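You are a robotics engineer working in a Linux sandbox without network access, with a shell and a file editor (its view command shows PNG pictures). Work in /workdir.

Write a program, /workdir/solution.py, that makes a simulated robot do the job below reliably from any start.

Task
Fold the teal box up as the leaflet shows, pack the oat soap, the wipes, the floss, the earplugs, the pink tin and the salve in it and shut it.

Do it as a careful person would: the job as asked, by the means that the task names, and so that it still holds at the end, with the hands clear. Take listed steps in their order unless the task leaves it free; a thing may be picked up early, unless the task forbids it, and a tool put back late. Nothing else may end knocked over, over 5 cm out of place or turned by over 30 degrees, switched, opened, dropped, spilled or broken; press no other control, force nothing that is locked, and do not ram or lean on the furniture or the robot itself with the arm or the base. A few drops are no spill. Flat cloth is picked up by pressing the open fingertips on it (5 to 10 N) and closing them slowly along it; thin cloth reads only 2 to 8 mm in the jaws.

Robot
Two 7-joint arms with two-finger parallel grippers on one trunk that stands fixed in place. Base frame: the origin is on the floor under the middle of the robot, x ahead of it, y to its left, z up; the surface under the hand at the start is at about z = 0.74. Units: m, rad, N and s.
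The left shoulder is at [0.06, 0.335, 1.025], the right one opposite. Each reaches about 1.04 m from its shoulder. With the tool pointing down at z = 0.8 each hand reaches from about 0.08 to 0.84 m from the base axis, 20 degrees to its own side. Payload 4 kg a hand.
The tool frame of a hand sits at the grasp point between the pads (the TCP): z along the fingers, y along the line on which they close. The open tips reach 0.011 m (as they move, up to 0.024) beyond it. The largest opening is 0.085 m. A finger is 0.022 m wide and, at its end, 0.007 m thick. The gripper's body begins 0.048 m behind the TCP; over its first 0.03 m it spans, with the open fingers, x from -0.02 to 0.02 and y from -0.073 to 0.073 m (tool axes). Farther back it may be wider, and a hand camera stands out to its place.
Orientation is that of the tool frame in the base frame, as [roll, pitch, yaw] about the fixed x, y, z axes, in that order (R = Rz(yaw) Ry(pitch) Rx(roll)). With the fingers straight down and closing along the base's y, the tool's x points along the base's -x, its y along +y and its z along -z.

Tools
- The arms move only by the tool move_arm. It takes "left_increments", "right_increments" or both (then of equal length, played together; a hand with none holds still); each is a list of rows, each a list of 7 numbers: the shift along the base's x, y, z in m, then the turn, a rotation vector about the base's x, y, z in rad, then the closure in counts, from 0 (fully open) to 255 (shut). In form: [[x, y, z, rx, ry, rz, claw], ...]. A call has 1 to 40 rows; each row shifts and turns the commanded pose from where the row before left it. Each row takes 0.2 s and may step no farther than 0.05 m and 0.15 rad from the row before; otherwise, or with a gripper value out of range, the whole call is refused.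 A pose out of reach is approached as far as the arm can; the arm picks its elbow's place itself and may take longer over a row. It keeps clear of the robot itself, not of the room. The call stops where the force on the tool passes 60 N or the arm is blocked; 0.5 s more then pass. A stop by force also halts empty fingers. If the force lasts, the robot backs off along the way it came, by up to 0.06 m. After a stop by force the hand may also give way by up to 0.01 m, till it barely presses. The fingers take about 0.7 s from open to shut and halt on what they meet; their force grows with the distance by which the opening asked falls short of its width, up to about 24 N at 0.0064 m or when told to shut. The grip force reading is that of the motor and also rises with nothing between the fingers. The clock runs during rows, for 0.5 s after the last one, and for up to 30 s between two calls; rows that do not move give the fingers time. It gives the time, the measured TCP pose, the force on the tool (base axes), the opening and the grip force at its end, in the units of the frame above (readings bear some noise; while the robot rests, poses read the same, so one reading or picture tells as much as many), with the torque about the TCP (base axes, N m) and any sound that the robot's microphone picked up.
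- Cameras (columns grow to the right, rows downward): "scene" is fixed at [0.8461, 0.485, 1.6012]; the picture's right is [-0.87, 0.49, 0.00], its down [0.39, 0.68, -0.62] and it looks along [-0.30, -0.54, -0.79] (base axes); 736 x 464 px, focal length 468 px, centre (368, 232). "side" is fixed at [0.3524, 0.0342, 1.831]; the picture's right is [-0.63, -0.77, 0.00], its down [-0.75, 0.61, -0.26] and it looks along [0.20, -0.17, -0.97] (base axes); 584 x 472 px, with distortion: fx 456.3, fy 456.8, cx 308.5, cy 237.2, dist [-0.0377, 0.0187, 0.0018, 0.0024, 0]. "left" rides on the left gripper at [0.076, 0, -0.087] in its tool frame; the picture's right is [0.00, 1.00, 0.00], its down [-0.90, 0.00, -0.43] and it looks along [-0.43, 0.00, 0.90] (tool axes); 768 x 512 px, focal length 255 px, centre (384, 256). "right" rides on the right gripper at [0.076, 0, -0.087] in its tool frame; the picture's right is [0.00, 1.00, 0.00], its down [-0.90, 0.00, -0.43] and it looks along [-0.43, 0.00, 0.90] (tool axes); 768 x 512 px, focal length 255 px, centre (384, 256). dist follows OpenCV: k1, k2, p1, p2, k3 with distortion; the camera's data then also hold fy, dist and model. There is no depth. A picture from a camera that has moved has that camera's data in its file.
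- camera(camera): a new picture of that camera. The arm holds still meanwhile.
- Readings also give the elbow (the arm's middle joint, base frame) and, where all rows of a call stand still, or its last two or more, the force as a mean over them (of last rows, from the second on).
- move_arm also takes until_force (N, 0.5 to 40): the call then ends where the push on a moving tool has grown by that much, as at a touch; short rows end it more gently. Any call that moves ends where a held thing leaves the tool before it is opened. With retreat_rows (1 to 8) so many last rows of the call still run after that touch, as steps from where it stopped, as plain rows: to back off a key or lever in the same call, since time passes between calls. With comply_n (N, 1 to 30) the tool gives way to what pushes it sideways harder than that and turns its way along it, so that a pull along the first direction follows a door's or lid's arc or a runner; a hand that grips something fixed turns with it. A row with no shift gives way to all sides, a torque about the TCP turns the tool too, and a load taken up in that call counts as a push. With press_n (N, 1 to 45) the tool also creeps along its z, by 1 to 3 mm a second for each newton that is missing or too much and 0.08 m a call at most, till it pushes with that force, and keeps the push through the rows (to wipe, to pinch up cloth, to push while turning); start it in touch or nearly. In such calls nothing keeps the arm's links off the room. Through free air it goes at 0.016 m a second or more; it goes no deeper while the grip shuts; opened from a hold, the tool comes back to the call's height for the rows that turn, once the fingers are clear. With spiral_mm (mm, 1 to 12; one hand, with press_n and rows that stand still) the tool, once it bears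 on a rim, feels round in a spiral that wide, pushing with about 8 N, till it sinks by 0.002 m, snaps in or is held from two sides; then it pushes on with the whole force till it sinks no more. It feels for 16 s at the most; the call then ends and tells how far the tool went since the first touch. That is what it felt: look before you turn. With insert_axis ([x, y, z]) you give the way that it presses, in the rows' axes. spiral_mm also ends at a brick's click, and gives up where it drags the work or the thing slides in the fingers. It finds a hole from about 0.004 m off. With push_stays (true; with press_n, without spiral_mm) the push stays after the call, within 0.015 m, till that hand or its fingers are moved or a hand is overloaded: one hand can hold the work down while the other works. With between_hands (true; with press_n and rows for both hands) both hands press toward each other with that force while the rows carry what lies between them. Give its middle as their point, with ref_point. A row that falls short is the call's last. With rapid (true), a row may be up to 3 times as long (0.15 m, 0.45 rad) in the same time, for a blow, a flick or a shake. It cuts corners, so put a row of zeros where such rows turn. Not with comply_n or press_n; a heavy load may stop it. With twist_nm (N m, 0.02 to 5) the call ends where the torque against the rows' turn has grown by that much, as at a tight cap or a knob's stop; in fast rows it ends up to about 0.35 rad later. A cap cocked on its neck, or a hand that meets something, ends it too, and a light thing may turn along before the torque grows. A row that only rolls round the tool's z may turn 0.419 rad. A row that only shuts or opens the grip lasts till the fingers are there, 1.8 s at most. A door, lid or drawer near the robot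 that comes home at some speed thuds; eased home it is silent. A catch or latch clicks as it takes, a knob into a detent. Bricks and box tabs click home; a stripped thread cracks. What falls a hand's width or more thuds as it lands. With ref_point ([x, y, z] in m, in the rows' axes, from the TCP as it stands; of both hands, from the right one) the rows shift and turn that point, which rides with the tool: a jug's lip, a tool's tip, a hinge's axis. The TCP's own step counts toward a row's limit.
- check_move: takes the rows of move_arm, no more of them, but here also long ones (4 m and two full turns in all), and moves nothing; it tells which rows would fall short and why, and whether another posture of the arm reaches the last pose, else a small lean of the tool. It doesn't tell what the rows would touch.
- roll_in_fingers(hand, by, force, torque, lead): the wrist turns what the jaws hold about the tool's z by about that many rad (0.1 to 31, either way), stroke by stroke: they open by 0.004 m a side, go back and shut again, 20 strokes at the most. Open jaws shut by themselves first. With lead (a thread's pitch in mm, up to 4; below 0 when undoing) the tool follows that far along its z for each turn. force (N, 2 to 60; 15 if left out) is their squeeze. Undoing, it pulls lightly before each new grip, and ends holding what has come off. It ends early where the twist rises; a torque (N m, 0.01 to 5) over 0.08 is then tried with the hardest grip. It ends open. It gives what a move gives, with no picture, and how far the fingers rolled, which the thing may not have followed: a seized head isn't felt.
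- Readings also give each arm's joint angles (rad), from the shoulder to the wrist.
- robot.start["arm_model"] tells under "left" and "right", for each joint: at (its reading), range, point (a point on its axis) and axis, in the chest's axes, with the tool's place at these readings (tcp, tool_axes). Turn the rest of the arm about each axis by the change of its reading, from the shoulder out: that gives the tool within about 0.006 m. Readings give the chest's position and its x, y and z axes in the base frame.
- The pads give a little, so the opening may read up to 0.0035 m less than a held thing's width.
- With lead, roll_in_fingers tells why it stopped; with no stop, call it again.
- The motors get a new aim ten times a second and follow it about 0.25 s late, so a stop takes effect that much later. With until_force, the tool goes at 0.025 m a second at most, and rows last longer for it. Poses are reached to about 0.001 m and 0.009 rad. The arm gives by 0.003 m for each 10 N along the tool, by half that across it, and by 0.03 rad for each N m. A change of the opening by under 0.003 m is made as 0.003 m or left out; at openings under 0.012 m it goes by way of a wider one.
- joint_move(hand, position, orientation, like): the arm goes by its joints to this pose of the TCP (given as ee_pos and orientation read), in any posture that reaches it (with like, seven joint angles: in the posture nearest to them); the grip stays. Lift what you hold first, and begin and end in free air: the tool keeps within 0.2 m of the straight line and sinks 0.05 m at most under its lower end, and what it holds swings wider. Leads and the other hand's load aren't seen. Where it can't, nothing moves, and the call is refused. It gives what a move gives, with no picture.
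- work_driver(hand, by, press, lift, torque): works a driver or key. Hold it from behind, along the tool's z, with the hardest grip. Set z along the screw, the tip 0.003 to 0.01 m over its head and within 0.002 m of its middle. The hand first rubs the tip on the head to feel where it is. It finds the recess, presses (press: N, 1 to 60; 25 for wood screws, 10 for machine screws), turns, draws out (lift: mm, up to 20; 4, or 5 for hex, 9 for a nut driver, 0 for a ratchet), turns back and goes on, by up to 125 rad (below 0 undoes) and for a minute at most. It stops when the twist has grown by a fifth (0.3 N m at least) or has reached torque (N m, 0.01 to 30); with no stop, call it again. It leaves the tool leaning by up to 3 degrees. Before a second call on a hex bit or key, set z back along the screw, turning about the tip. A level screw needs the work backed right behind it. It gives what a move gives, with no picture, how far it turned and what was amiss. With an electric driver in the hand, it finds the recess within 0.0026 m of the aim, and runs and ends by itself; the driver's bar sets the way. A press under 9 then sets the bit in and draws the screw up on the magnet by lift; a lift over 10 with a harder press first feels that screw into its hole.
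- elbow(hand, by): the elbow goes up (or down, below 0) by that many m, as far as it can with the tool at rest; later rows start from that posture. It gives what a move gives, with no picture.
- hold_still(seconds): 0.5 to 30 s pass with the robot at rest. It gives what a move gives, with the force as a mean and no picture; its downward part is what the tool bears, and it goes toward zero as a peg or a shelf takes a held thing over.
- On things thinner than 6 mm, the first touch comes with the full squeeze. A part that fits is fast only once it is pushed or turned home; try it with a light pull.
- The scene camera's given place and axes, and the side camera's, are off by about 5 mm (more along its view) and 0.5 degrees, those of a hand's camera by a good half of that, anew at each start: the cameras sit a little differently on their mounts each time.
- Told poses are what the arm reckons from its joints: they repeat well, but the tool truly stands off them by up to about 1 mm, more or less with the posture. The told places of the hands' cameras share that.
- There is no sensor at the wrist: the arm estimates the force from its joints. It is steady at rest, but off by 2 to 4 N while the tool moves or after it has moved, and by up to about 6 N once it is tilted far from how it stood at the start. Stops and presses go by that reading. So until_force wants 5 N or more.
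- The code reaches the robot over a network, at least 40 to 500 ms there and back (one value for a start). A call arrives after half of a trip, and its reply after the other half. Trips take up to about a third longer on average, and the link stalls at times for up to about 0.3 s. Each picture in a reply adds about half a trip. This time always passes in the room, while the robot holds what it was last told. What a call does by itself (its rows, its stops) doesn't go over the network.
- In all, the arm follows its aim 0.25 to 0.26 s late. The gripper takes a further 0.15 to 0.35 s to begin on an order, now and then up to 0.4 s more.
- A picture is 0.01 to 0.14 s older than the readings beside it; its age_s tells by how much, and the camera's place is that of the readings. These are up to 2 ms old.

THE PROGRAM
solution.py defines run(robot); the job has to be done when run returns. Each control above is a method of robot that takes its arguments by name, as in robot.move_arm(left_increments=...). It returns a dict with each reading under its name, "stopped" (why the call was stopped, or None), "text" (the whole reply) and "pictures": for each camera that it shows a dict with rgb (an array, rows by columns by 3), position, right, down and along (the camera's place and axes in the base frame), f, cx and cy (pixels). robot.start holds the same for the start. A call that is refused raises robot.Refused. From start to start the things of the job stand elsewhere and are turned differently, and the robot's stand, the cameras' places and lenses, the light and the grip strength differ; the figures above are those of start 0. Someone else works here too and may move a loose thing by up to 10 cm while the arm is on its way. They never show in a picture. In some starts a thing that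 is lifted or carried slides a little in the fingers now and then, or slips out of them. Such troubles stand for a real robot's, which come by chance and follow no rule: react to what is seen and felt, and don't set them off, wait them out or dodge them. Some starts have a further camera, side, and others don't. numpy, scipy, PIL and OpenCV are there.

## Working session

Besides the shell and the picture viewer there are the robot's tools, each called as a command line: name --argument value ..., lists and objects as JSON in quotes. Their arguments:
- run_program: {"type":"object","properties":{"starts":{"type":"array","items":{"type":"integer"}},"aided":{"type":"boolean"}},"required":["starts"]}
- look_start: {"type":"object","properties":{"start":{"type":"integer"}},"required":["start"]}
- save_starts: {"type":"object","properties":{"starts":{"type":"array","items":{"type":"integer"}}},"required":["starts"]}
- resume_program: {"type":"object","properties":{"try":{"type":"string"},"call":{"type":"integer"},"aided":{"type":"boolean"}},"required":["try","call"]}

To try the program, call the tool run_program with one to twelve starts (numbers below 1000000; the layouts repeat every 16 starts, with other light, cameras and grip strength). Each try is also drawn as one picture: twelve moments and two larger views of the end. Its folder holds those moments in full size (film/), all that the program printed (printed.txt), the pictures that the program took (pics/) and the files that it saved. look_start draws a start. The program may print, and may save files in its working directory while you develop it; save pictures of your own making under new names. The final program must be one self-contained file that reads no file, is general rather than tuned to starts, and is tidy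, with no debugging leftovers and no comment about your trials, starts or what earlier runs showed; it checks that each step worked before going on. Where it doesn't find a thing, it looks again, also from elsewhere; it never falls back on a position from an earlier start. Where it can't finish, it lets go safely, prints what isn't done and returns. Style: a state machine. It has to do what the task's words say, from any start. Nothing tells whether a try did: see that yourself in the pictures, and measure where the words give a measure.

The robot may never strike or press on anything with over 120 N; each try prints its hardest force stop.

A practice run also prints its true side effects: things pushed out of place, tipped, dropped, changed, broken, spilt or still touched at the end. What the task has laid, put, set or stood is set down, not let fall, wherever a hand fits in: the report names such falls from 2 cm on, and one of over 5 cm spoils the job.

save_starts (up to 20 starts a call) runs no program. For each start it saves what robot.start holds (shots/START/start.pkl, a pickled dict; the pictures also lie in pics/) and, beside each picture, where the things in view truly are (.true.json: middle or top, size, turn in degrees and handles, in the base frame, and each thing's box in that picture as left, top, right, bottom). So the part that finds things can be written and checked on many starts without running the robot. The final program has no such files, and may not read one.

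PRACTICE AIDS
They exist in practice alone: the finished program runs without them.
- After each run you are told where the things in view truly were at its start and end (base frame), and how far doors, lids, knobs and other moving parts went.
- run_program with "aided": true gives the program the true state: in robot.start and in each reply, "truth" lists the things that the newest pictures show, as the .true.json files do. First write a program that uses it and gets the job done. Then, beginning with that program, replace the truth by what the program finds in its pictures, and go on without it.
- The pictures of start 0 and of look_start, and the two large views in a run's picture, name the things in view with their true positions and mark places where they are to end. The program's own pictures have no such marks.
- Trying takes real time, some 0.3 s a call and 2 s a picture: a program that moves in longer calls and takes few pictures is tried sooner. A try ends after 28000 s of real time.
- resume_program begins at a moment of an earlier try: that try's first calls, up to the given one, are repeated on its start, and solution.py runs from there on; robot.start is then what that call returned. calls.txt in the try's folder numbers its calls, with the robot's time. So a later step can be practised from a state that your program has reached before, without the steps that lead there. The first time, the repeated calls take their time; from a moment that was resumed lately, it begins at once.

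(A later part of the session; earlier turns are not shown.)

```bash
cd /workdir && ls && wc -l src/*.py e*.py
```

```text
e1.py
e10.py
e11.py
e12.py
e13.py
e2.py
e3.py
e4.py
e5.py
e6.py
e7.py
e8.py
e8h.py
e9.py
fitc.py
hinge.py
lib0.py
ll
m.py
mk.sh
mock.py
pics
runs
shots
solution.py
src
start0
tr.py
v
vis.py
   27 src/a_head.py
  178 src/b_motion.py
  165 src/f_fold.py
   56 src/y_dev.py
   33 e1.py
   29 e10.py
   27 e11.py
   25 e12.py
    8 e13.py
   25 e2.py
   18 e3.py
   38 e4.py
   34 e5.py
   23 e6.py
   16 e7.py
   26 e8.py
   12 e8h.py
   12 e9.py
  752 total
```

```bash
cd /workdir && cat src/a_head.py src/b_motion.py src/f_fold.py
```

```text
"""Folds a postal box from its flat blank, packs six small things in it and shuts it."""
from dataclasses import dataclass, replace

import cv2
import numpy as np
from scipy.optimize import least_squares
from scipy.spatial.transform import Rotation

UP = np.array([0.0, 0.0, 1.0])
HANDS = ("left", "right")


class Trouble(Exception):
    """A step could not be done."""


def cos(degrees):
    return np.cos(np.radians(degrees))


def sin(degrees):
    return np.sin(np.radians(degrees))


def unit(vector):
    return np.asarray(vector, float) / np.linalg.norm(vector)


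# ---------------------------------------------------------------- motion

MAX_GAP = 0.085
FINGER_HALF_WIDTH, FINGER_THICKNESS = 0.011, 0.004


@dataclass(frozen=True)
class Frame:
    """A frame on the table top. Its y lies to the left of its x (mirror 1) or to the right (mirror -1)."""
    origin: np.ndarray
    yaw: float
    mirror: int

    @property
    def axes(self):
        c, s = cos(self.yaw), sin(self.yaw)
        return np.array([[c, -s * self.mirror, 0], [s, c * self.mirror, 0], [0, 0, 1]])

    def to_base(self, points):
        return self.origin + np.asarray(points, float) @ self.axes.T

    def from_base(self, points):
        return (np.asarray(points, float) - self.origin) @ self.axes


@dataclass(frozen=True)
class Grip:
    """A hand's pose in a Frame whose x points to the robot.

    x, y: the middle between the fingertips; z: the height of their lowest corner.
    spin: the hand's turn in degrees; its camera is on the robot's side at 0 and on the other hand's at 90.
    lean_x, lean_y: how far the top of the hand leans toward x and y, in degrees.
    push_x, push_y, push_z: the force that the fingers are to exert there.
    """
    x: float
    y: float
    z: float
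    spin: float = 180.0
    lean_x: float = 0.0
    lean_y: float = 0.0
    gap: float = 0.0
    push_x: float = 0.0
    push_y: float = 0.0
    push_z: float = 0.0

    @property
    def push(self):
        return np.array([self.push_x, self.push_y, self.push_z])

    def pushing(self, x=0.0, y=0.0, z=0.0):
        return replace(self, push_x=x, push_y=y, push_z=z)

    def but(self, **changes):
        return replace(self, **changes)

    def moved(self, x=0.0, y=0.0, z=0.0):
        return replace(self, x=self.x + x, y=self.y + y, z=self.z + z)


def tip_reach(gap):
    """How far the fingertips reach beyond the tool's centre at this opening."""
    link = 0.0571
    return 0.011 + link * (np.sqrt(1 - (gap / 2 / link - 0.103) ** 2) - 0.7673)


def tool_pose(hand, frame, grip):
    """The tool's place and rotation matrix for a Grip."""
    turn = grip.spin if hand == "left" else -grip.spin
    flat = Rotation.from_euler("z", frame.yaw + turn, degrees=True) * Rotation.from_euler("x", np.pi)
    lean = frame.axes @ np.radians([grip.lean_x, grip.lean_y, 0])
    axes = (Rotation.from_rotvec(np.cross(UP, lean)) * flat).as_matrix()
    corner = abs(axes[2, 0]) * FINGER_HALF_WIDTH + abs(axes[2, 1]) * (grip.gap / 2 + FINGER_THICKNESS)
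    tips = frame.to_base([grip.x, grip.y, grip.z + corner])
    return tips - axes[:, 2] * tip_reach(grip.gap), axes


class Arms:
    """Keeps the commanded pose of both hands and turns paths of Grips into rows."""

    def __init__(self, robot):
        self.robot = robot
        self.reading = robot.start
        self.aim = {hand: self.pose(hand) for hand in HANDS}
        self.gap = {hand: min(self.opening(hand), MAX_GAP) for hand in HANDS}
        self.push = {hand: np.zeros(3) for hand in HANDS}
        self.sag = {hand: np.zeros(3) for hand in HANDS}
        self.model = robot.start["arm_model"]

    def pose(self, hand):
        turn = Rotation.from_euler("xyz", self.reading[hand + "_orientation"])
        return np.array(self.reading[hand + "_ee_pos"]), turn.as_matrix()

    def opening(self, hand):
        return self.reading[hand + "_finger_gap"]

    def force(self, hand):
        return np.array(self.reading[hand + "_wrist_force"])

    def lag(self, hand):
        """How far the tool stands off the place where it is meant to be."""
        return self.pose(hand)[0] - self.aim[hand][0] + self.sag[hand]

    def compliance(self, hand):
        """The matrix by which the tool gives way to a force, in the arm's present posture."""
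        model = self.model[hand]
        turn, shift, joints = np.eye(3), np.zeros(3), []
        for axis, point, angle in zip(model["axis"], model["point"],
                                      np.subtract(self.reading[hand + "_joint angles"], model["at"])):
            axis, point = turn @ unit(axis), turn @ point + shift
            joints.append((axis, point))
            step = Rotation.from_rotvec(axis * angle).as_matrix()
            turn, shift = step @ turn, step @ (shift - point) + point
        levers = np.array([np.cross(axis, turn @ model["tcp"] + shift - point) for axis, point in joints])
        along = self.pose(hand)[1][:, 2]
        return 1e-3 * levers.T @ levers + 2e-4 * np.eye(3) + 0.8e-4 * np.outer(along, along)

    def grip(self, hand, frame):
        """The commanded pose as a Grip in this frame."""
        place, axes = self.aim[hand]
        tilt = np.cross(UP, -axes[:, 2])
        tilt *= np.arccos(np.clip(-axes[2, 2], -1, 1)) / max(np.linalg.norm(tilt), 1e-9)
        camera = Rotation.from_rotvec(-tilt).apply(axes[:, 0])
        turn = np.degrees(np.arctan2(camera[1], camera[0])) - frame.yaw
        spin = ((turn if hand == "left" else -turn) + 30) % 360 - 30
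        lean = np.degrees(np.cross(tilt, UP) @ frame.axes)
        grip = Grip(0, 0, 0, spin, lean[0], lean[1], self.gap[hand], *self.push[hand] @ frame.axes)
        return grip.moved(*(place - self.sag[hand] - tool_pose(hand, frame, grip)[0]) @ frame.axes)

    def move(self, frame, paths, step=0.04, **options):
        """Plays paths ({hand: [Grip, ...]}) together, at most step metres a row. True if it ran through."""
        here = {hand: self.grip(hand, frame) for hand in paths}
        give = {hand: self.compliance(hand) for hand in paths}
        poses = {hand: [] for hand in paths}
        for index in range(max(map(len, paths.values()))):
            there = {hand: path[min(index, len(path) - 1)] for hand, path in paths.items()}
            ends = {hand: np.array([list(vars(g[hand]).values()) for g in (here, there)]) for hand in paths}
            count = 1
            for first, last in ends.values():
                change = np.abs(last - first)
                angle = change[3] + np.hypot(change[4], change[5])
                count = max(count, np.linalg.norm(change[:3]) / step + np.linalg.norm(change[7:]) / 15, angle / 7.5)
            for share in np.linspace(0, 1, int(np.ceil(count)) + 1)[1:]:
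                for hand, (first, last) in ends.items():
                    grip = Grip(*(first + share * (last - first)))
                    push = frame.axes @ grip.push
                    poses[hand].append((*tool_pose(hand, frame, grip), grip.gap, push, give[hand] @ push))
            here = there
        while any(poses.values()):
            if not self.send({hand: part[:40] for hand, part in poses.items()}, options):
                return False
            poses = {hand: part[40:] for hand, part in poses.items()}
        return True

    def send(self, poses, options):
        rows = {}
        for hand, part in poses.items():
            rows[hand + "_increments"] = []
            for place, axes, gap, push, sag in part:
                place = place + sag
                turn = Rotation.from_matrix(axes @ self.aim[hand][1].T).as_rotvec()
                closure = np.clip(255 * (1 - gap / MAX_GAP), 0, 255)
                rows[hand + "_increments"].append([float(v) for v in (*(place - self.aim[hand][0]), *turn, closure)])
                self.aim[hand], self.gap[hand], self.push[hand], self.sag[hand] = (place, axes), gap, push, sag
        self.reading = self.robot.move_arm(**rows, **options)
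        fell_short = bool(self.reading["stopped"]) or "out of reach" in self.reading["text"]
        if fell_short:
            for hand in HANDS if self.reading["stopped"] else poses:
                self.resume(hand)
        return not fell_short

    def resume(self, hand):
        """Takes the place where the hand stands as its commanded one."""
        self.aim[hand], self.push[hand], self.sag[hand] = self.pose(hand), np.zeros(3), np.zeros(3)

    def picture(self, camera):
        return self.robot.camera(camera=camera)["pictures"][camera]

# ---------------------------------------------------------------- folding

CARD = 0.003
SIDE_X, WALL_HEIGHT = 0.0914, 0.0532
EAR_Y = 0.0734
FRONT_Y, RIM_WIDTH, INNER_HEIGHT = -0.0768, 0.0069, 0.0521
BACK_Y, LID_Y, FLAP_Y = 0.0765, 0.1297, 0.2725
FLAP_LENGTH = 0.0448
WING_X, WING_LENGTH = 0.087, 0.0438
CLEAR_HEIGHT = 0.10
HOLDING_FORCE = 38


@dataclass(frozen=True)
class Crease:
    """A point of a crease, the direction in which its flap lies when flat, and the flap's length."""
    x: float
    y: float
    out_x: int
    out_y: int
    length: float

    def finger(self, out, up):
        """The shut fingers, with their narrow side this far out from the crease and their tips this far up."""
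        out += FINGER_HALF_WIDTH
        return Grip(self.x + self.out_x * out, self.y + self.out_y * out, up, 180 if self.out_x else 270)

    def way(self, angle):
        """The direction from the crease to the flap's edge."""
        return np.array([self.out_x * cos(angle), self.out_y * cos(angle), sin(angle)])

    def on_edge(self, angle, squeeze, lift):
        grip = self.finger(self.length * cos(angle), self.length * sin(angle))
        return grip.pushing(*(lift * self.way(angle + 90) - squeeze * self.way(angle)))

    def behind(self, angle, radius):
        """The fingertips against the flap's outer face."""
        return self.finger(radius * cos(angle) + CARD / 2 * sin(angle), radius * sin(angle) + CARD / 2 * (1 - cos(angle)))


def on_inner_wall(wall, rim, inner, along, off):
    """y and z of a point off the inner wall's outer face, given the angles of the three creases that carry it."""
    lengths = np.array([WALL_HEIGHT, RIM_WIDTH, along, off])
    angles = np.cumsum([wall, rim, inner, -90])
    return FRONT_Y - lengths @ cos(angles), CARD / 2 + lengths @ sin(angles)


class Folder:
    """Folds the blank. One hand works on the side of its front wall, the other on the side of its lid."""

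    def __init__(self, arms, frame):
        self.arms, self.frame = arms, frame
        self.front, self.back = HANDS[::frame.mirror]

    def other(self, hand):
        return self.back if hand == self.front else self.front

    def side_of(self, hand):
        return -1 if hand == self.front else 1

    def grip(self, hand):
        return self.arms.grip(hand, self.frame)

    def force(self, hand):
        return self.arms.force(hand) @ self.frame.axes

    def move(self, paths, **options):
        if not self.arms.move(self.frame, paths, **options):
            raise Trouble("a hand was stopped on its way")

    def go(self, hand, *path, **options):
        self.move({hand: list(path)}, **options)

    def over(self, hand, grip, height=CLEAR_HEIGHT):
        """The path that rises from where the hand is and ends above a grip."""
        here = self.grip(hand).pushing()
        return [here, here.but(z=max(here.z, height)), grip.pushing().but(z=max(grip.z, height))]

    def stand_by(self, hand):
        self.go(hand, *self.over(hand, Grip(0, self.side_of(hand) * 0.25, 0.15, self.grip(hand).spin)))

    def hold(self, hand, y, lean=30):
        """Presses the card on the table at its middle line, leaning away from the other hand."""
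        grip = Grip(0, y, CARD, lean_y=self.side_of(hand) * lean)
        self.go(hand, *self.over(hand, grip), grip.moved(z=0.003))
        self.go(hand, grip, grip.pushing(z=-HOLDING_FORCE))
        self.log('hold', hand)
        if self.force(hand)[2] < HOLDING_FORCE / 2:
            raise Trouble("the holding hand does not bear on the card")

    def raise_flap(self, hand, crease, angle, first_squeeze=16):
        """Lifts a flat flap by pressing on its cut edge and carrying that round the crease."""
        holder = self.other(hand)
        holding = self.grip(holder)
        for extra in (0, 3, 6):
            squeeze = 16 + extra
            bracing = holding.pushing(crease.out_x * squeeze / 2, crease.out_y * squeeze / 2, -HOLDING_FORCE)
            beside = crease.finger(crease.length + 0.007, 0)
            self.go(hand, *self.over(hand, beside), beside.moved(z=0.008), beside.pushing(z=-2))
            start = [crease.on_edge(0, 0, -2), crease.on_edge(0, first_squeeze + extra, -2),
                     crease.on_edge(5, first_squeeze + extra, 3)]
            arc = [crease.on_edge(a, squeeze, 3) for a in (10, 15, 20, 26, 33, 40)]
            self.move({hand: start + arc, holder: [holding, bracing]})
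            carried = self.force(hand) @ crease.way(40) > 6
            self.log('arc40', hand)
            if carried:
                self.go(hand, *[crease.on_edge(a, squeeze - 3, 3) for a in np.linspace(48, angle, int(angle / 12))])
            self.log('arc', hand)
            off = crease.finger((crease.length + 0.008) * cos(angle), (crease.length + 0.008) * sin(angle))
            self.move({hand: [off, crease.finger(crease.length + 0.015, off.z + 0.005)], holder: [holding]})
            if carried:
                return
        raise Trouble("a flap slips off the fingers")

    def fold_over(self, hand, crease, angle, force):
        """Gets under a raised flap, presses it over to an angle and lets it spring back."""
        length, radius = crease.length, crease.length - 0.012
        under = [crease.behind(a, length).moved(z=-0.012) for a in (28, 35, 45, 55, 65, 75, 90)]
        across = [crease.behind(a, radius).pushing(*3 * crease.way(a + 90)) for a in (100, 115, 130)]
        self.go(hand, crease.finger(length + 0.012, 0.008), *under, *across)
        pressed = crease.behind(angle, radius).pushing(*force * crease.way(angle + 90))
        self.go(hand, pressed, step=0.005)
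        self.log('over', hand)
        back = [crease.behind(a, radius + 0.004) for a in np.arange(angle - 18, 60, -20)]
        self.go(hand, *back, crease.finger(0.035, 0.035))

    def fold_side(self, x_sign):
        crease = Crease(x_sign * SIDE_X, -0.04, x_sign, 0, WALL_HEIGHT)
        self.raise_flap(self.front, crease, 65)
        self.fold_over(self.front, crease, 155, 23)

    def fold_ear(self, hand, x_sign, angle):
        """Sweeps an ear round its crease with the fingertips, low down so that the side wall keeps its slope."""
        y_sign = self.side_of(hand)

        def sweep(turn):
            x = SIDE_X + 0.006 - 0.044 * sin(turn) + (FINGER_HALF_WIDTH + CARD / 2) * cos(turn)
            y = EAR_Y + 0.044 * cos(turn) + (FINGER_THICKNESS + CARD / 2) * sin(turn)
            return Grip(x_sign * x, y_sign * y, 0.022, lean_y=y_sign * 25)

        outside = sweep(0).but(x=x_sign * 0.137)
        self.go(hand, *self.over(hand, outside), outside, outside)
        self.go(hand, *[sweep(turn) for turn in np.linspace(0, angle, 13)])
        self.log('ear', hand)
        self.go(hand, *[sweep(turn) for turn in np.linspace(angle, 55, 5)], sweep(55).but(z=CLEAR_HEIGHT))


    def raise_front_wall(self):
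        """Sets the creases of the inner wall and of the front wall, which then stand half open."""
        hand = self.front
        self.raise_flap(hand, Crease(0, FRONT_Y - WALL_HEIGHT - RIM_WIDTH, 0, -1, INNER_HEIGHT), 100, first_squeeze=9)

        def pushing(wall):
            y, z = on_inner_wall(wall, 8, 57, 0.018, CARD / 2)
            lean = np.interp(wall, (30, 92), (30, 10))
            return Grip(0, y - FINGER_HALF_WIDTH * cos(lean), max(z - 2 * FINGER_HALF_WIDTH * sin(lean), 0.002), 270,
                        lean_y=-lean)

        outside = pushing(0).moved(y=-0.03)
        self.go(hand, outside.moved(y=-0.02, z=0.08), outside.moved(y=-0.02, z=0.03), outside)
        self.go(hand, *[pushing(wall) for wall in np.linspace(0, 90, 13)])
        self.log('wall', hand)
        self.go(hand, pushing(75), pushing(60), pushing(45).moved(y=-0.01), pushing(45).moved(y=-0.03))
```

```bash
cd /workdir && cat src/y_dev.py e8h.py e11.py e12.py e13.py mk.sh ll m.py mock.py vis.py tr.py
```

```text
import pickle,glob,os,copy
np.set_printoptions(precision=4,suppress=True,linewidth=200)
_log=open('log.txt','w')
def print(*a,**k): _log.write(' '.join(map(str,a))+'\n'); _log.flush()
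class Spy:
    """dev wrapper: logs, and saves the program's state after each call so that a try can be resumed"""
    def __init__(s,robot):
        s.robot=robot; s.start=robot.start; s.Refused=robot.Refused; s.last=robot.start; s.n=0; s.keep=lambda:None; s.saved=None
        s.f=open('states.pkl','wb')
        if s.start['clock']>0:
            key=s.key(s.start); best=9e9
            for f in sorted(glob.glob('/workdir/runs/*/states.pkl'),key=os.path.getmtime)[-40:]:
                with open(f,'rb') as h:
                    try:
                        while True:
                            k,n,st=pickle.load(h)
                            if len(k)!=len(key): continue
                            d=np.abs(np.subtract(k,key))@[.01,1,1,1,1,1,1]
                            if d<=best+1e-6: best=d; s.saved=pickle.loads(st); s.n=n; src=f
                    except (EOFError,pickle.UnpicklingError): pass
            print('resumed',src,s.n,best)
            s.start['arm_model']=s.saved['model']
    def key(s,r): return (r['clock'],*r['left_ee_pos'],*r['right_ee_pos'])
    def save(s):
        if 'clock' in s.last: pickle.dump((s.key(s.last),s.n,pickle.dumps(s.keep())),s.f); s.f.flush()
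    def __getattr__(s,k):
        f=getattr(s.robot,k)
        def g(**kw):
            r=f(**kw); s.n+=1
            if k!='check_move': s.last=r; s.save()
            for l in r['text'].split('\n'):
                if l and not l.startswith(('left_','right_','chest','clock','left joints','right joints','taken')): print('  >>',s.n,k,l)
            if r.get('stopped'): print('  STOP',r['stopped'])
            return r
        return g
    def truth(s): return {t['name'].replace('teal box ',''):t for t in s.last.get('truth',[])}
    def ang(s):
        t=s.truth(); b=t.get('teal box',{})
        return f"{b.get('centre')} {b.get('yaw')} {b.get('tilt')} "+' '.join(f"{''.join(w[0] for w in n.split())}={v['now']:.0f}" for n,v in sorted(t.items()) if 'now' in v and abs(v['now'])>1)
    def frame(s):
        t=s.truth()['teal box']; y=t['yaw']%360; o=np.array([*t['centre'][:2],.74])
        return Frame(o,y,1) if 90<y<270 else Frame(o,(y+180)%360,-1)
def setup(robot):
    robot=Spy(robot); A=Arms(robot)
    if robot.saved:
        for k in ('aim','gap','push','sag'): setattr(A,k,robot.saved[k])
    robot.keep=lambda:{k:getattr(A,k) for k in ('aim','gap','push','sag','model')}
    return robot,A
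def variant():
    for i in range(100):
        try: os.mkdir(f'/workdir/v/var{i}'); return i
        except FileExistsError: pass
def measured(A,h,B):
    """measured pose as a Grip"""
    keep=A.aim[h],A.sag[h]; A.aim[h],A.sag[h]=A.pose(h),np.zeros(3); g=A.grip(h,B); A.aim[h],A.sag[h]=keep; return g
def begin(robot):
    robot,A=setup(robot); A.picture('scene'); B=robot.frame() if not robot.saved else Frame(*robot.saved['frame'])
    J=Folder(A,B)
    keep=robot.keep; robot.keep=lambda:{**keep(),'frame':(J.frame.origin,J.frame.yaw,J.frame.mirror)}
    def log(m,h): print(m,robot.n,round(A.reading['clock']),'err',(A.lag(h)@B.axes*1000).round(1),'F',(A.force(h)@B.axes).round(1),'gap',A.opening(h),robot.ang())
    J.log=log
    return robot,A,J,J.front,J.back,log
def run(robot):
    a=begin(robot)
    try: body(*a)
    except Trouble as e: print('TROUBLE',e); a[-1]('F',a[3]); a[-1]('L',a[4])
    a[0].save()
def body(robot,A,J,F,L,log):
    if not robot.saved:
        J.move({F:[Grip(0.0,-.2,.2)],L:[Grip(0.0,.25,.2)]})
        J.hold(L,.02)
        for sx in (1,-1): J.fold_side(sx); log('side',F)
        J.move({L:J.over(L,Grip(0,.2,.12)),F:[J.grip(F).but(z=.1)]})
        J.hold(F,-.02); A.picture('scene')
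        for sx in (1,-1): J.fold_ear(L,sx,140); log('eardone',L)
        J.stand_by(F); J.hold(L,.02); A.picture('scene')
        for sx in (1,-1): J.fold_ear(F,sx,140); log('eardone',F)
        J.raise_front_wall(); log('raised',F)
    def at(th,p1,p2,gap,lean,d=.034):
        p=np.array(on_inner_wall(th,p1,p2,d,.0035))
        m=p-(gap/2+.002)*np.array([cos(lean),sin(lean)])
        return Grip(0,m[0],m[1]-(gap/2+.004)*sin(lean),180,0,-lean,gap)
    g=at(45,3,42,0,25).moved(y=-.025)
    J.go(F,g,g); log('behind',F); A.picture('scene')
    for a in [(45,3,42,0,25),(60,6,50,0,15),(75,9,60,0,5),(85,12,68,.02,0),(88,15,80,.04,0),(88,20,92,.045,0),(88,35,95,.042,0),(90,50,95,.034,0),(90,70,90,.026,0)]:
        J.go(F,at(*a),step=.01); log(str(a),F)
        if a[1] in (15,50): A.picture(F); A.picture('scene')
        if J.force(F)[2]>18: return
    g=Grip(0,-.0733,.02,gap=.014)
    J.go(F,g,g,g,step=.005); log('pinch',F)
    g=g.but(gap=.0)
    J.go(F,g,g,g,step=.005); log('pinch',F)
    J.go(F,g.but(gap=.04)); J.go(F,g.but(gap=.04,z=.1)); log('free',F)
    A.picture(F); A.picture('scene')
def roll(robot,A,J,F,L,log):
    def at(th,p1,p2,gap,lean,d=.034):
        p=np.array(on_inner_wall(th,p1,p2,d,.0035))
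        m=p-(gap/2+.002)*np.array([cos(lean),sin(lean)])
        return Grip(0,m[0],m[1]-(gap/2+.004)*sin(lean),180,0,-lean,gap)
    g=at(45,3,42,0,25).moved(y=-.025)
    J.go(F,g,g); log('behind',F); A.picture('scene')
    for a in [(45,3,42,0,25),(60,6,50,0,15),(75,9,60,0,5),(85,12,68,.02,0),(88,15,80,.04,0),(88,20,92,.045,0),(88,35,95,.042,0),(90,50,95,.034,0),(90,70,90,.026,0)]:
        J.go(F,at(*a),step=.01); log(str(a),F)
        if a[1] in (15,50): A.picture(F); A.picture('scene')
        if J.force(F)[2]>18: return
    g=Grip(0,-.0733,.02,gap=.014)
    J.go(F,g,g,g,step=.005); log('pinch',F)
    g=g.but(gap=.0)
    J.go(F,g,g,g,step=.005); log('pinch',F)
    J.go(F,g.but(gap=.04)); J.go(F,g.but(gap=.04,z=.1)); log('free',F)
    A.picture(F); A.picture('scene')
def body(robot,A,J,F,L,log):
    for sx in (1,-1): J.fold_ear(F,sx,168); log('eardone',F)
    J.raise_front_wall(); log('raised',F)
    for sx in (1,-1):
        c=Crease(sx*SIDE_X,-.04,sx,0,WALL_HEIGHT); g=c.finger(.03,.035)
        J.go(F,*J.over(F,g,.11),g,c.finger(0,.035)); log('erect',F); J.go(F,g,step=.005); log('erected',F)
    J.go(F,*J.over(F,Grip(0,-.16,.11),.11))
    roll(robot,A,J,F,L,log)
def body(robot,A,J,F,L,log):
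    J.move({F:[Grip(0.0,-.2,.2)],L:[Grip(0.0,.25,.2)]})
    J.hold(L,.02)
    for sx,ang in ((1,165),(-1,176)):
        crease = Crease(sx * SIDE_X, -0.04, sx, 0, WALL_HEIGHT)
        J.raise_flap(F, crease, 65); log('raised',F)
        J.fold_over(F, crease, ang, 25); log('side',F)
    A.picture('scene')
#!/bin/bash
# dev build: ./mk.sh experiment.py
cd /workdir; rm -rf v/var*; cat src/[a-x]_*.py src/y_dev.py "$@" > solution.py; python3 -c "import ast;ast.parse(open('solution.py').read())"
#!/bin/bash
cd /workdir; n=$(ls runs|tail -1|cut -c1-3); for d in runs/${n}_*; do echo == $d; sed "s/  */ /g" $d/log.txt; done
import sys,glob,cv2,numpy as np
# m.py RUN [pattern|indices] : montage of program's pictures
run=sorted(glob.glob(f'runs/{int(sys.argv[1]):03d}_*'))[int(sys.argv[4]) if len(sys.argv)>4 else 0]
fs=[f for f in sorted(glob.glob(run+'/pics/*.png'),key=lambda f:int(f.split('/')[-1].split('_')[0])) if not f.split('/')[-1].startswith('000')]
sel=sys.argv[2] if len(sys.argv)>2 else ':'
if ':' in sel: fs=eval(f'fs[{sel}]')
elif sel[0].isalpha(): fs=[f for f in fs if sel in f]
else: fs=[fs[int(i)] for i in sel.split(',')]
nc=int(sys.argv[3]) if len(sys.argv)>3 else 2
w=min(768,1536//nc); h=w*2//3
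ims=[]
for f in fs:
    im=cv2.imread(f); k=min(w/im.shape[1],h/im.shape[0]); im=cv2.resize(im,None,fx=k,fy=k,interpolation=cv2.INTER_AREA)
    o=np.zeros((h,w,3),np.uint8); o[:im.shape[0],:im.shape[1]]=im[:h,:w]; cv2.putText(o,f.split('/')[-1][:-4],(4,16),0,.5,(0,0,255),2); ims.append(o)
while len(ims)%nc: ims.append(ims[0]*0)
cv2.imwrite('v/a.png',np.vstack([np.hstack(ims[i:i+nc]) for i in range(0,len(ims),nc)]))
print(len(fs))
import pickle,numpy as np,os,sys,json,glob
from scipy.spatial.transform import Rotation as R
os.makedirs('/tmp/mock',exist_ok=True); src=open('/workdir/solution.py').read(); os.chdir('/tmp/mock')
class Robot:
    class Refused(Exception): pass
    def __init__(s):
        s.start=pickle.load(open('/workdir/shots/13/start.pkl','rb')); s.r=dict(s.start)
        s.start['truth']=[dict(name='teal box',centre=[.581,.1,.741],yaw=-177,tilt=0)]; s.r['truth']=s.start['truth']; s.r['text']=''; s.r['stopped']=None
    def move_arm(s,**k):
        s.r=dict(s.r); n=set()
        for h in ('left','right'):
            rows=k.get(h+'_increments')
            if rows is None: continue
            assert 1<=len(rows)<=40; n.add(len(rows))
            p=np.array(s.r[h+'_ee_pos']); o=R.from_euler('xyz',s.r[h+'_orientation'])
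            for r in rows:
                assert np.linalg.norm(r[:3])<=.05 and np.linalg.norm(r[3:6])<=.15 and 0<=r[6]<=255,r
                p=p+r[:3]; o=R.from_rotvec(r[3:6])*o
                d=np.linalg.norm(p-o.as_matrix()[:,2]*.3095-[.06,.335 if h=='left' else -.335,1.025])
                if d>.73: print('MOCK reach',h,round(d,3),p.round(3))
            s.r[h+'_ee_pos']=list(p); s.r[h+'_orientation']=list(o.as_euler('xyz')); s.r[h+'_finger_gap']=.085*(1-r[6]/255)
        assert len(n)==1
        s.r['clock']+=.5+.2*max(n); return s.r
    def camera(s,camera): return s.r
    def hold_still(s,seconds): return s.r
g={'__name__':'<run_path>'}; exec(compile(src,'solution.py','exec'),g)
g['Arms'].force=lambda self,h:-self.push[h]
g['run'](Robot()); print('mock ok',open('log.txt').read()[-200:])
import json,cv2,numpy as np
def load(path):
    c=json.load(open(path+'.json'))
    c={k:(np.array(v) if isinstance(v,list) else v) for k,v in c.items()}
    c['bgr']=cv2.imread(path+'.png'); c['rgb']=c['bgr'][...,::-1].copy()
    return c
def ray(c,u,v):
    d=c['along']+c['right']*(u-c['cx'])/c['f']+c['down']*(v-c['cy'])/c.get('fy',c['f'])
    return d/np.linalg.norm(d)
def onz(c,u,v,z):
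    d=ray(c,u,v); return c['position']+d*(z-c['position'][2])/d[2]
def tri(*obs):
    A=np.zeros((3,3));b=np.zeros(3)
    for c,u,v in obs:
        d=ray(c,u,v);M=np.eye(3)-np.outer(d,d);A+=M;b+=M@c['position']
    return np.linalg.solve(A,b)
def proj(c,P):
    q=np.asarray(P)-c['position']; z=q@c['along']
    x=(q@c['right'])/z; y=(q@c['down'])/z
    if 'dist' in c:
        k1,k2,p1,p2,k3=c['dist']; r=x*x+y*y; s=1+k1*r+k2*r*r+k3*r**3
        x,y=x*s+2*p1*x*y+p2*(r+2*x*x), y*s+p1*(r+2*y*y)+2*p2*x*y
    return np.stack([c['cx']+c['f']*x,c['cy']+c.get('fy',c['f'])*y],-1)
def rect(c,o,ex,ey,xr,yr,res):
    X,Y=np.meshgrid(np.arange(*xr,res),np.arange(*yr,res))
    P=np.asarray(o)+X[...,None]*np.asarray(ex)+Y[...,None]*np.asarray(ey)
    uv=proj(c,P).astype(np.float32)
    return cv2.remap(c['bgr'],uv[...,0],uv[...,1],cv2.INTER_CUBIC)
import json,glob
def truth(i):
    d={}
    for f in sorted(glob.glob(f'shots/{i}/pics/*.true.json')):
        for t in json.load(open(f))['things']:
            d.setdefault(t['name'],t)
    return d
if __name__=='__main__':
  for i in range(16):
    d=truth(i)
    print(i,' | '.join(f"{n[:6]} {t['centre'][0]:.2f},{t['centre'][1]:.2f} {t['yaw']:.0f}" for n,t in d.items() if 'size' in t and 'centre' in t), d['teal box']['centre'][2], d['teal box']['size'], d.get('teal box inside',{}).get('size'))
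  names=set()
  for i in range(16):
    for n,t in truth(i).items(): names.add((n,str(t.get('size'))))
  for n in sorted(names): print(n)
```

View /workdir/start0/pics/000_scene.png

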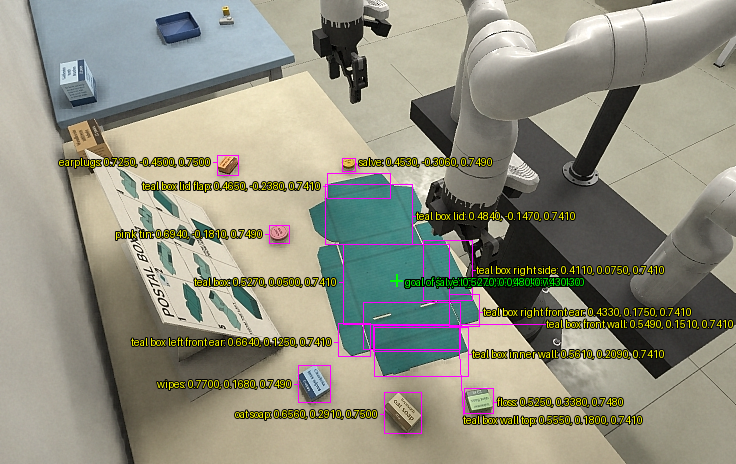

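```bash
cd /workdir && ls runs | tail -30; ls runs/024_start13 runs/024_start13/pics; cat runs/024_start13/log.txt | sed "s/  */ /g"; cat runs/025_start13/log.txt | sed "s/  */ /g"; ls v
```

```text
002_start0
003_start0
004_start0
005_start0
006_start0
007_start13
008_start13
009_start13
010_start13
011_start13
012_start13
013_start13
013_start29
014_start13
015_start13
016_start13
017_start13
018_start13
019_start13
020_start13
021_start13
022_start13
023_start13
024_start13
025_start10
025_start13
025_start3
runs/024_start13:
calls.txt
film
film.png
log.txt
pics
printed.txt
solution.py
states.pkl

runs/024_start13/pics:
045_scene.json
045_scene.png
046_scene.json
046_scene.png
073_scene.json
073_scene.png
080_left.json
080_left.png
081_scene.json
081_scene.png
085_left.json
085_left.png
086_scene.json
086_scene.png
resumed /workdir/runs/023_start13/states.pkl 31 0.004599999999999877
ear 34 92 err [ 0.4 -0.1 0.5] F [1.1 0.1 0.5] gap 0.0 [0.58, 0.1, 0.741] -176.0 0 lbe=75 ls=80 rbe=76 rfe=162 rs=66
eardone 35 94 err [ 1.8 -0.6 -0.6] F [ 3. 1.1 -2.8] gap 0.0 [0.58, 0.1, 0.741] -176.0 0 lbe=75 ls=80 rbe=76 rfe=88 rs=66
ear 37 101 err [ 1.4 -0.3 -0.1] F [ 3.7 1.4 -0.1] gap 0.0 [0.58, 0.1, 0.741] -176.0 0 lbe=75 lfe=166 ls=67 rbe=76 rs=66
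eardone 38 103 err [ 1.7 -0.5 0.7] F [ 1.2 0.4 -1.1] gap 0.0 [0.58, 0.1, 0.741] -176.0 0 lbe=75 lfe=86 ls=67 rbe=76 rfe=88 rs=66
arc40 40 111 err [ 1.8 -0.7 -2.3] F [ 2.4 -15.7 4.5] gap 0.0 [0.58, 0.1, 0.741] -176.0 0 iw=19 lbe=75 ls=67 rbe=76 rs=66 wt=16
arc 41 114 err [ 4.5 -2.3 -8.2] F [ 1.6 -4.1 1.3] gap 0.0 [0.58, 0.1, 0.741] -176.0 0 fw=5 iw=82 lbe=75 lfe=86 rbe=76 rfe=88 wt=14
wall 44 121 err [1.4 0. 2.2] F [ 1.5 -2.1 2.2] gap 0.0 [0.58, 0.1, 0.741] -176.0 0 fw=89 iw=54 lbe=75 lfe=97 rbe=76 rfe=98 wt=7
raised 45 123 err [ 1. -0.1 -0.3] F [1.9 2.7 0.3] gap 0.0 [0.58, 0.1, 0.741] -176.0 0 fw=42 iw=40 lbe=75 ls=68 rbe=76 rs=66 wt=3
erect 46 129 err [ 2.6 -0.4 -0.2] F [ 3.5 0.3 -1.9] gap 0.0 [0.58, 0.1, 0.741] -176.0 0 fw=42 lbe=75 ls=68 rbe=76 rfe=88 rs=92 wt=3
erected 47 131 err [1.9 0.2 0.7] F [0.7 1.4 0. ] gap 0.0 [0.58, 0.1, 0.741] -176.0 0 fw=42 lbe=75 lfe=86 ls=68 rbe=76 rfe=88 rs=78
erect 48 135 err [1.5 0.2 0.6] F [-0.5 -0.4 0.4] gap 0.0 [0.58, 0.1, 0.741] -176.0 0 fw=42 lbe=75 lfe=88 ls=91 rbe=76 rfe=88 rs=78
erected 49 137 err [2.7 0.9 0. ] F [1.4 0.3 0.9] gap 0.0 [0.58, 0.1, 0.741] -176.0 0 fw=42 lbe=75 lfe=86 ls=79 rbe=76 rfe=88 rs=78
behind 51 142 err [ 1.9 0.4 -0.1] F [ 2.9 0.8 -0.5] gap 0.0 [0.58, 0.1, 0.741] -176.0 0 fw=42 iw=40 lbe=75 ls=79 rbe=76 rs=78 wt=3
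(45, 3, 42, 0, 25) 53 145 err [ 2. 0.5 -0. ] F [3.6 0.1 0.9] gap 0.0 [0.58, 0.1, 0.741] -176.0 0 fw=47 iw=41 lbe=75 ls=79 rbe=76 rs=78 wt=3
(60, 6, 50, 0, 15) 54 147 err [ 2.1 -0.7 0.1] F [ 3.8 -2. -0.9] gap 0.0 [0.58, 0.1, 0.741] -176.0 0 fw=63 iw=45 lbe=75 ls=79 rbe=76 rs=78 wt=4
(75, 9, 60, 0, 5) 55 148 err [ 2.4 -0.4 -0.2] F [ 1.3 -2.7 0.9] gap 0.0 [0.58, 0.1, 0.741] -176.0 0 fw=78 iw=55 lbe=75 lfe=87 rbe=76 rfe=88 wt=6
(85, 12, 68, 0.02, 0) 56 150 err [2. 0.2 0.1] F [-0.9 -1.4 2. ] gap 0.0201 [0.58, 0.1, 0.741] -176.0 0 fw=89 iw=62 lbe=75 lfe=90 rbe=75 rfe=90 wt=8
(88, 15, 80, 0.04, 0) 57 151 err [2.2 1.3 1.3] F [ 2.2 -0. 4.7] gap 0.0399 [0.58, 0.1, 0.741] -176.0 0 fw=91 iw=74 lbe=75 lfe=94 rbe=75 rfe=94 wt=11
(88, 20, 92, 0.045, 0) 60 154 err [2.3 3.4 5.5] F [ 2.8 0.9 10.6] gap 0.0461 [0.58, 0.1, 0.741] -176.0 0 fw=91 iw=85 lbe=75 lfe=92 rbe=75 rfe=93 wt=10
(88, 35, 95, 0.042, 0) 61 156 err [2.3 8.4 8.5] F [ 3.9 5.6 15.3] gap 0.0449 [0.58, 0.1, 0.741] -176.0 0 fw=90 iw=96 lbe=75 lfe=89 rbe=75 rfe=90 wt=9
(90, 50, 95, 0.034, 0) 62 158 err [ 2.1 5.1 14.4] F [ 7.3 1.6 24.5] gap 0.0308 [0.58, 0.1, 0.741] -176.0 0 fw=90 iw=105 lbe=75 lfe=90 rbe=75 rfe=90 wt=11
hold 4 11 err [ 0.3 0.5 -1.7] F [-1. -0. 34.] gap 0.0 [0.581, 0.1, 0.741] -177.0 0 
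arc40 6 18 err [ 1.6 -0.5 -2.2] F [17. -1.2 3.4] gap 0.0 [0.581, 0.1, 0.741] -177.0 0 rs=37
arc 7 20 err [ 2. -0.6 -0.6] F [13.1 -1.3 9.6] gap 0.0 [0.581, 0.1, 0.741] -177.0 0 rs=63
raised 8 22 err [ 0.5 0.6 -0.1] F [1.4 0.6 0.8] gap 0.0 [0.581, 0.1, 0.741] -177.0 0 rs=29
over 10 28 err [ 1.1 -0.1 2. ] F [ 7.9 -0.6 24.7] gap 0.0 [0.581, 0.1, 0.741] -177.0 0 rbe=-76 rfe=-76 rs=161
side 11 30 err [ 0.6 -0.2 -0.2] F [ 0.8 -0.9 0. ] gap 0.0 [0.581, 0.1, 0.741] -177.0 0 rbe=-37 rfe=-37 rs=84
arc40 13 37 err [ 0.9 -1.4 -0.8] F [-14.7 -0. 4.4] gap 0.0 [0.58, 0.1, 0.741] -176.0 0 ls=39 rbe=-37 rs=84
arc 14 39 err [ 0.6 -1. 0.3] F [-8.8 0.3 9.2] gap 0.0 [0.58, 0.1, 0.741] -176.0 0 ls=65 rbe=-37 rs=84
raised 15 41 err [ 1.2 -0.2 -0.1] F [ 2.1 1. -0.5] gap 0.0 [0.58, 0.1, 0.741] -176.0 0 ls=31 rbe=-37 rs=84
over 17 47 err [-2.1 -0.4 8.7] F [-1.3 -0.2 35. ] gap 0.0 [0.58, 0.1, 0.741] -176.0 0 lbe=-79 lfe=-79 ls=162 rbe=-37 rs=84
side 18 49 err [ 1.2 -0.2 0.4] F [ 3.3 0.4 -1. ] gap 0.0 [0.58, 0.1, 0.741] -176.0 0 lbe=-39 lfe=-39 ls=85 rbe=-37 rs=84
a.png
blank.png
sc0.png
sc1.png
sc2.png
sc3.png
```

```bash
cd /workdir && python3 m.py 24 2: 3
```

```text
5
```

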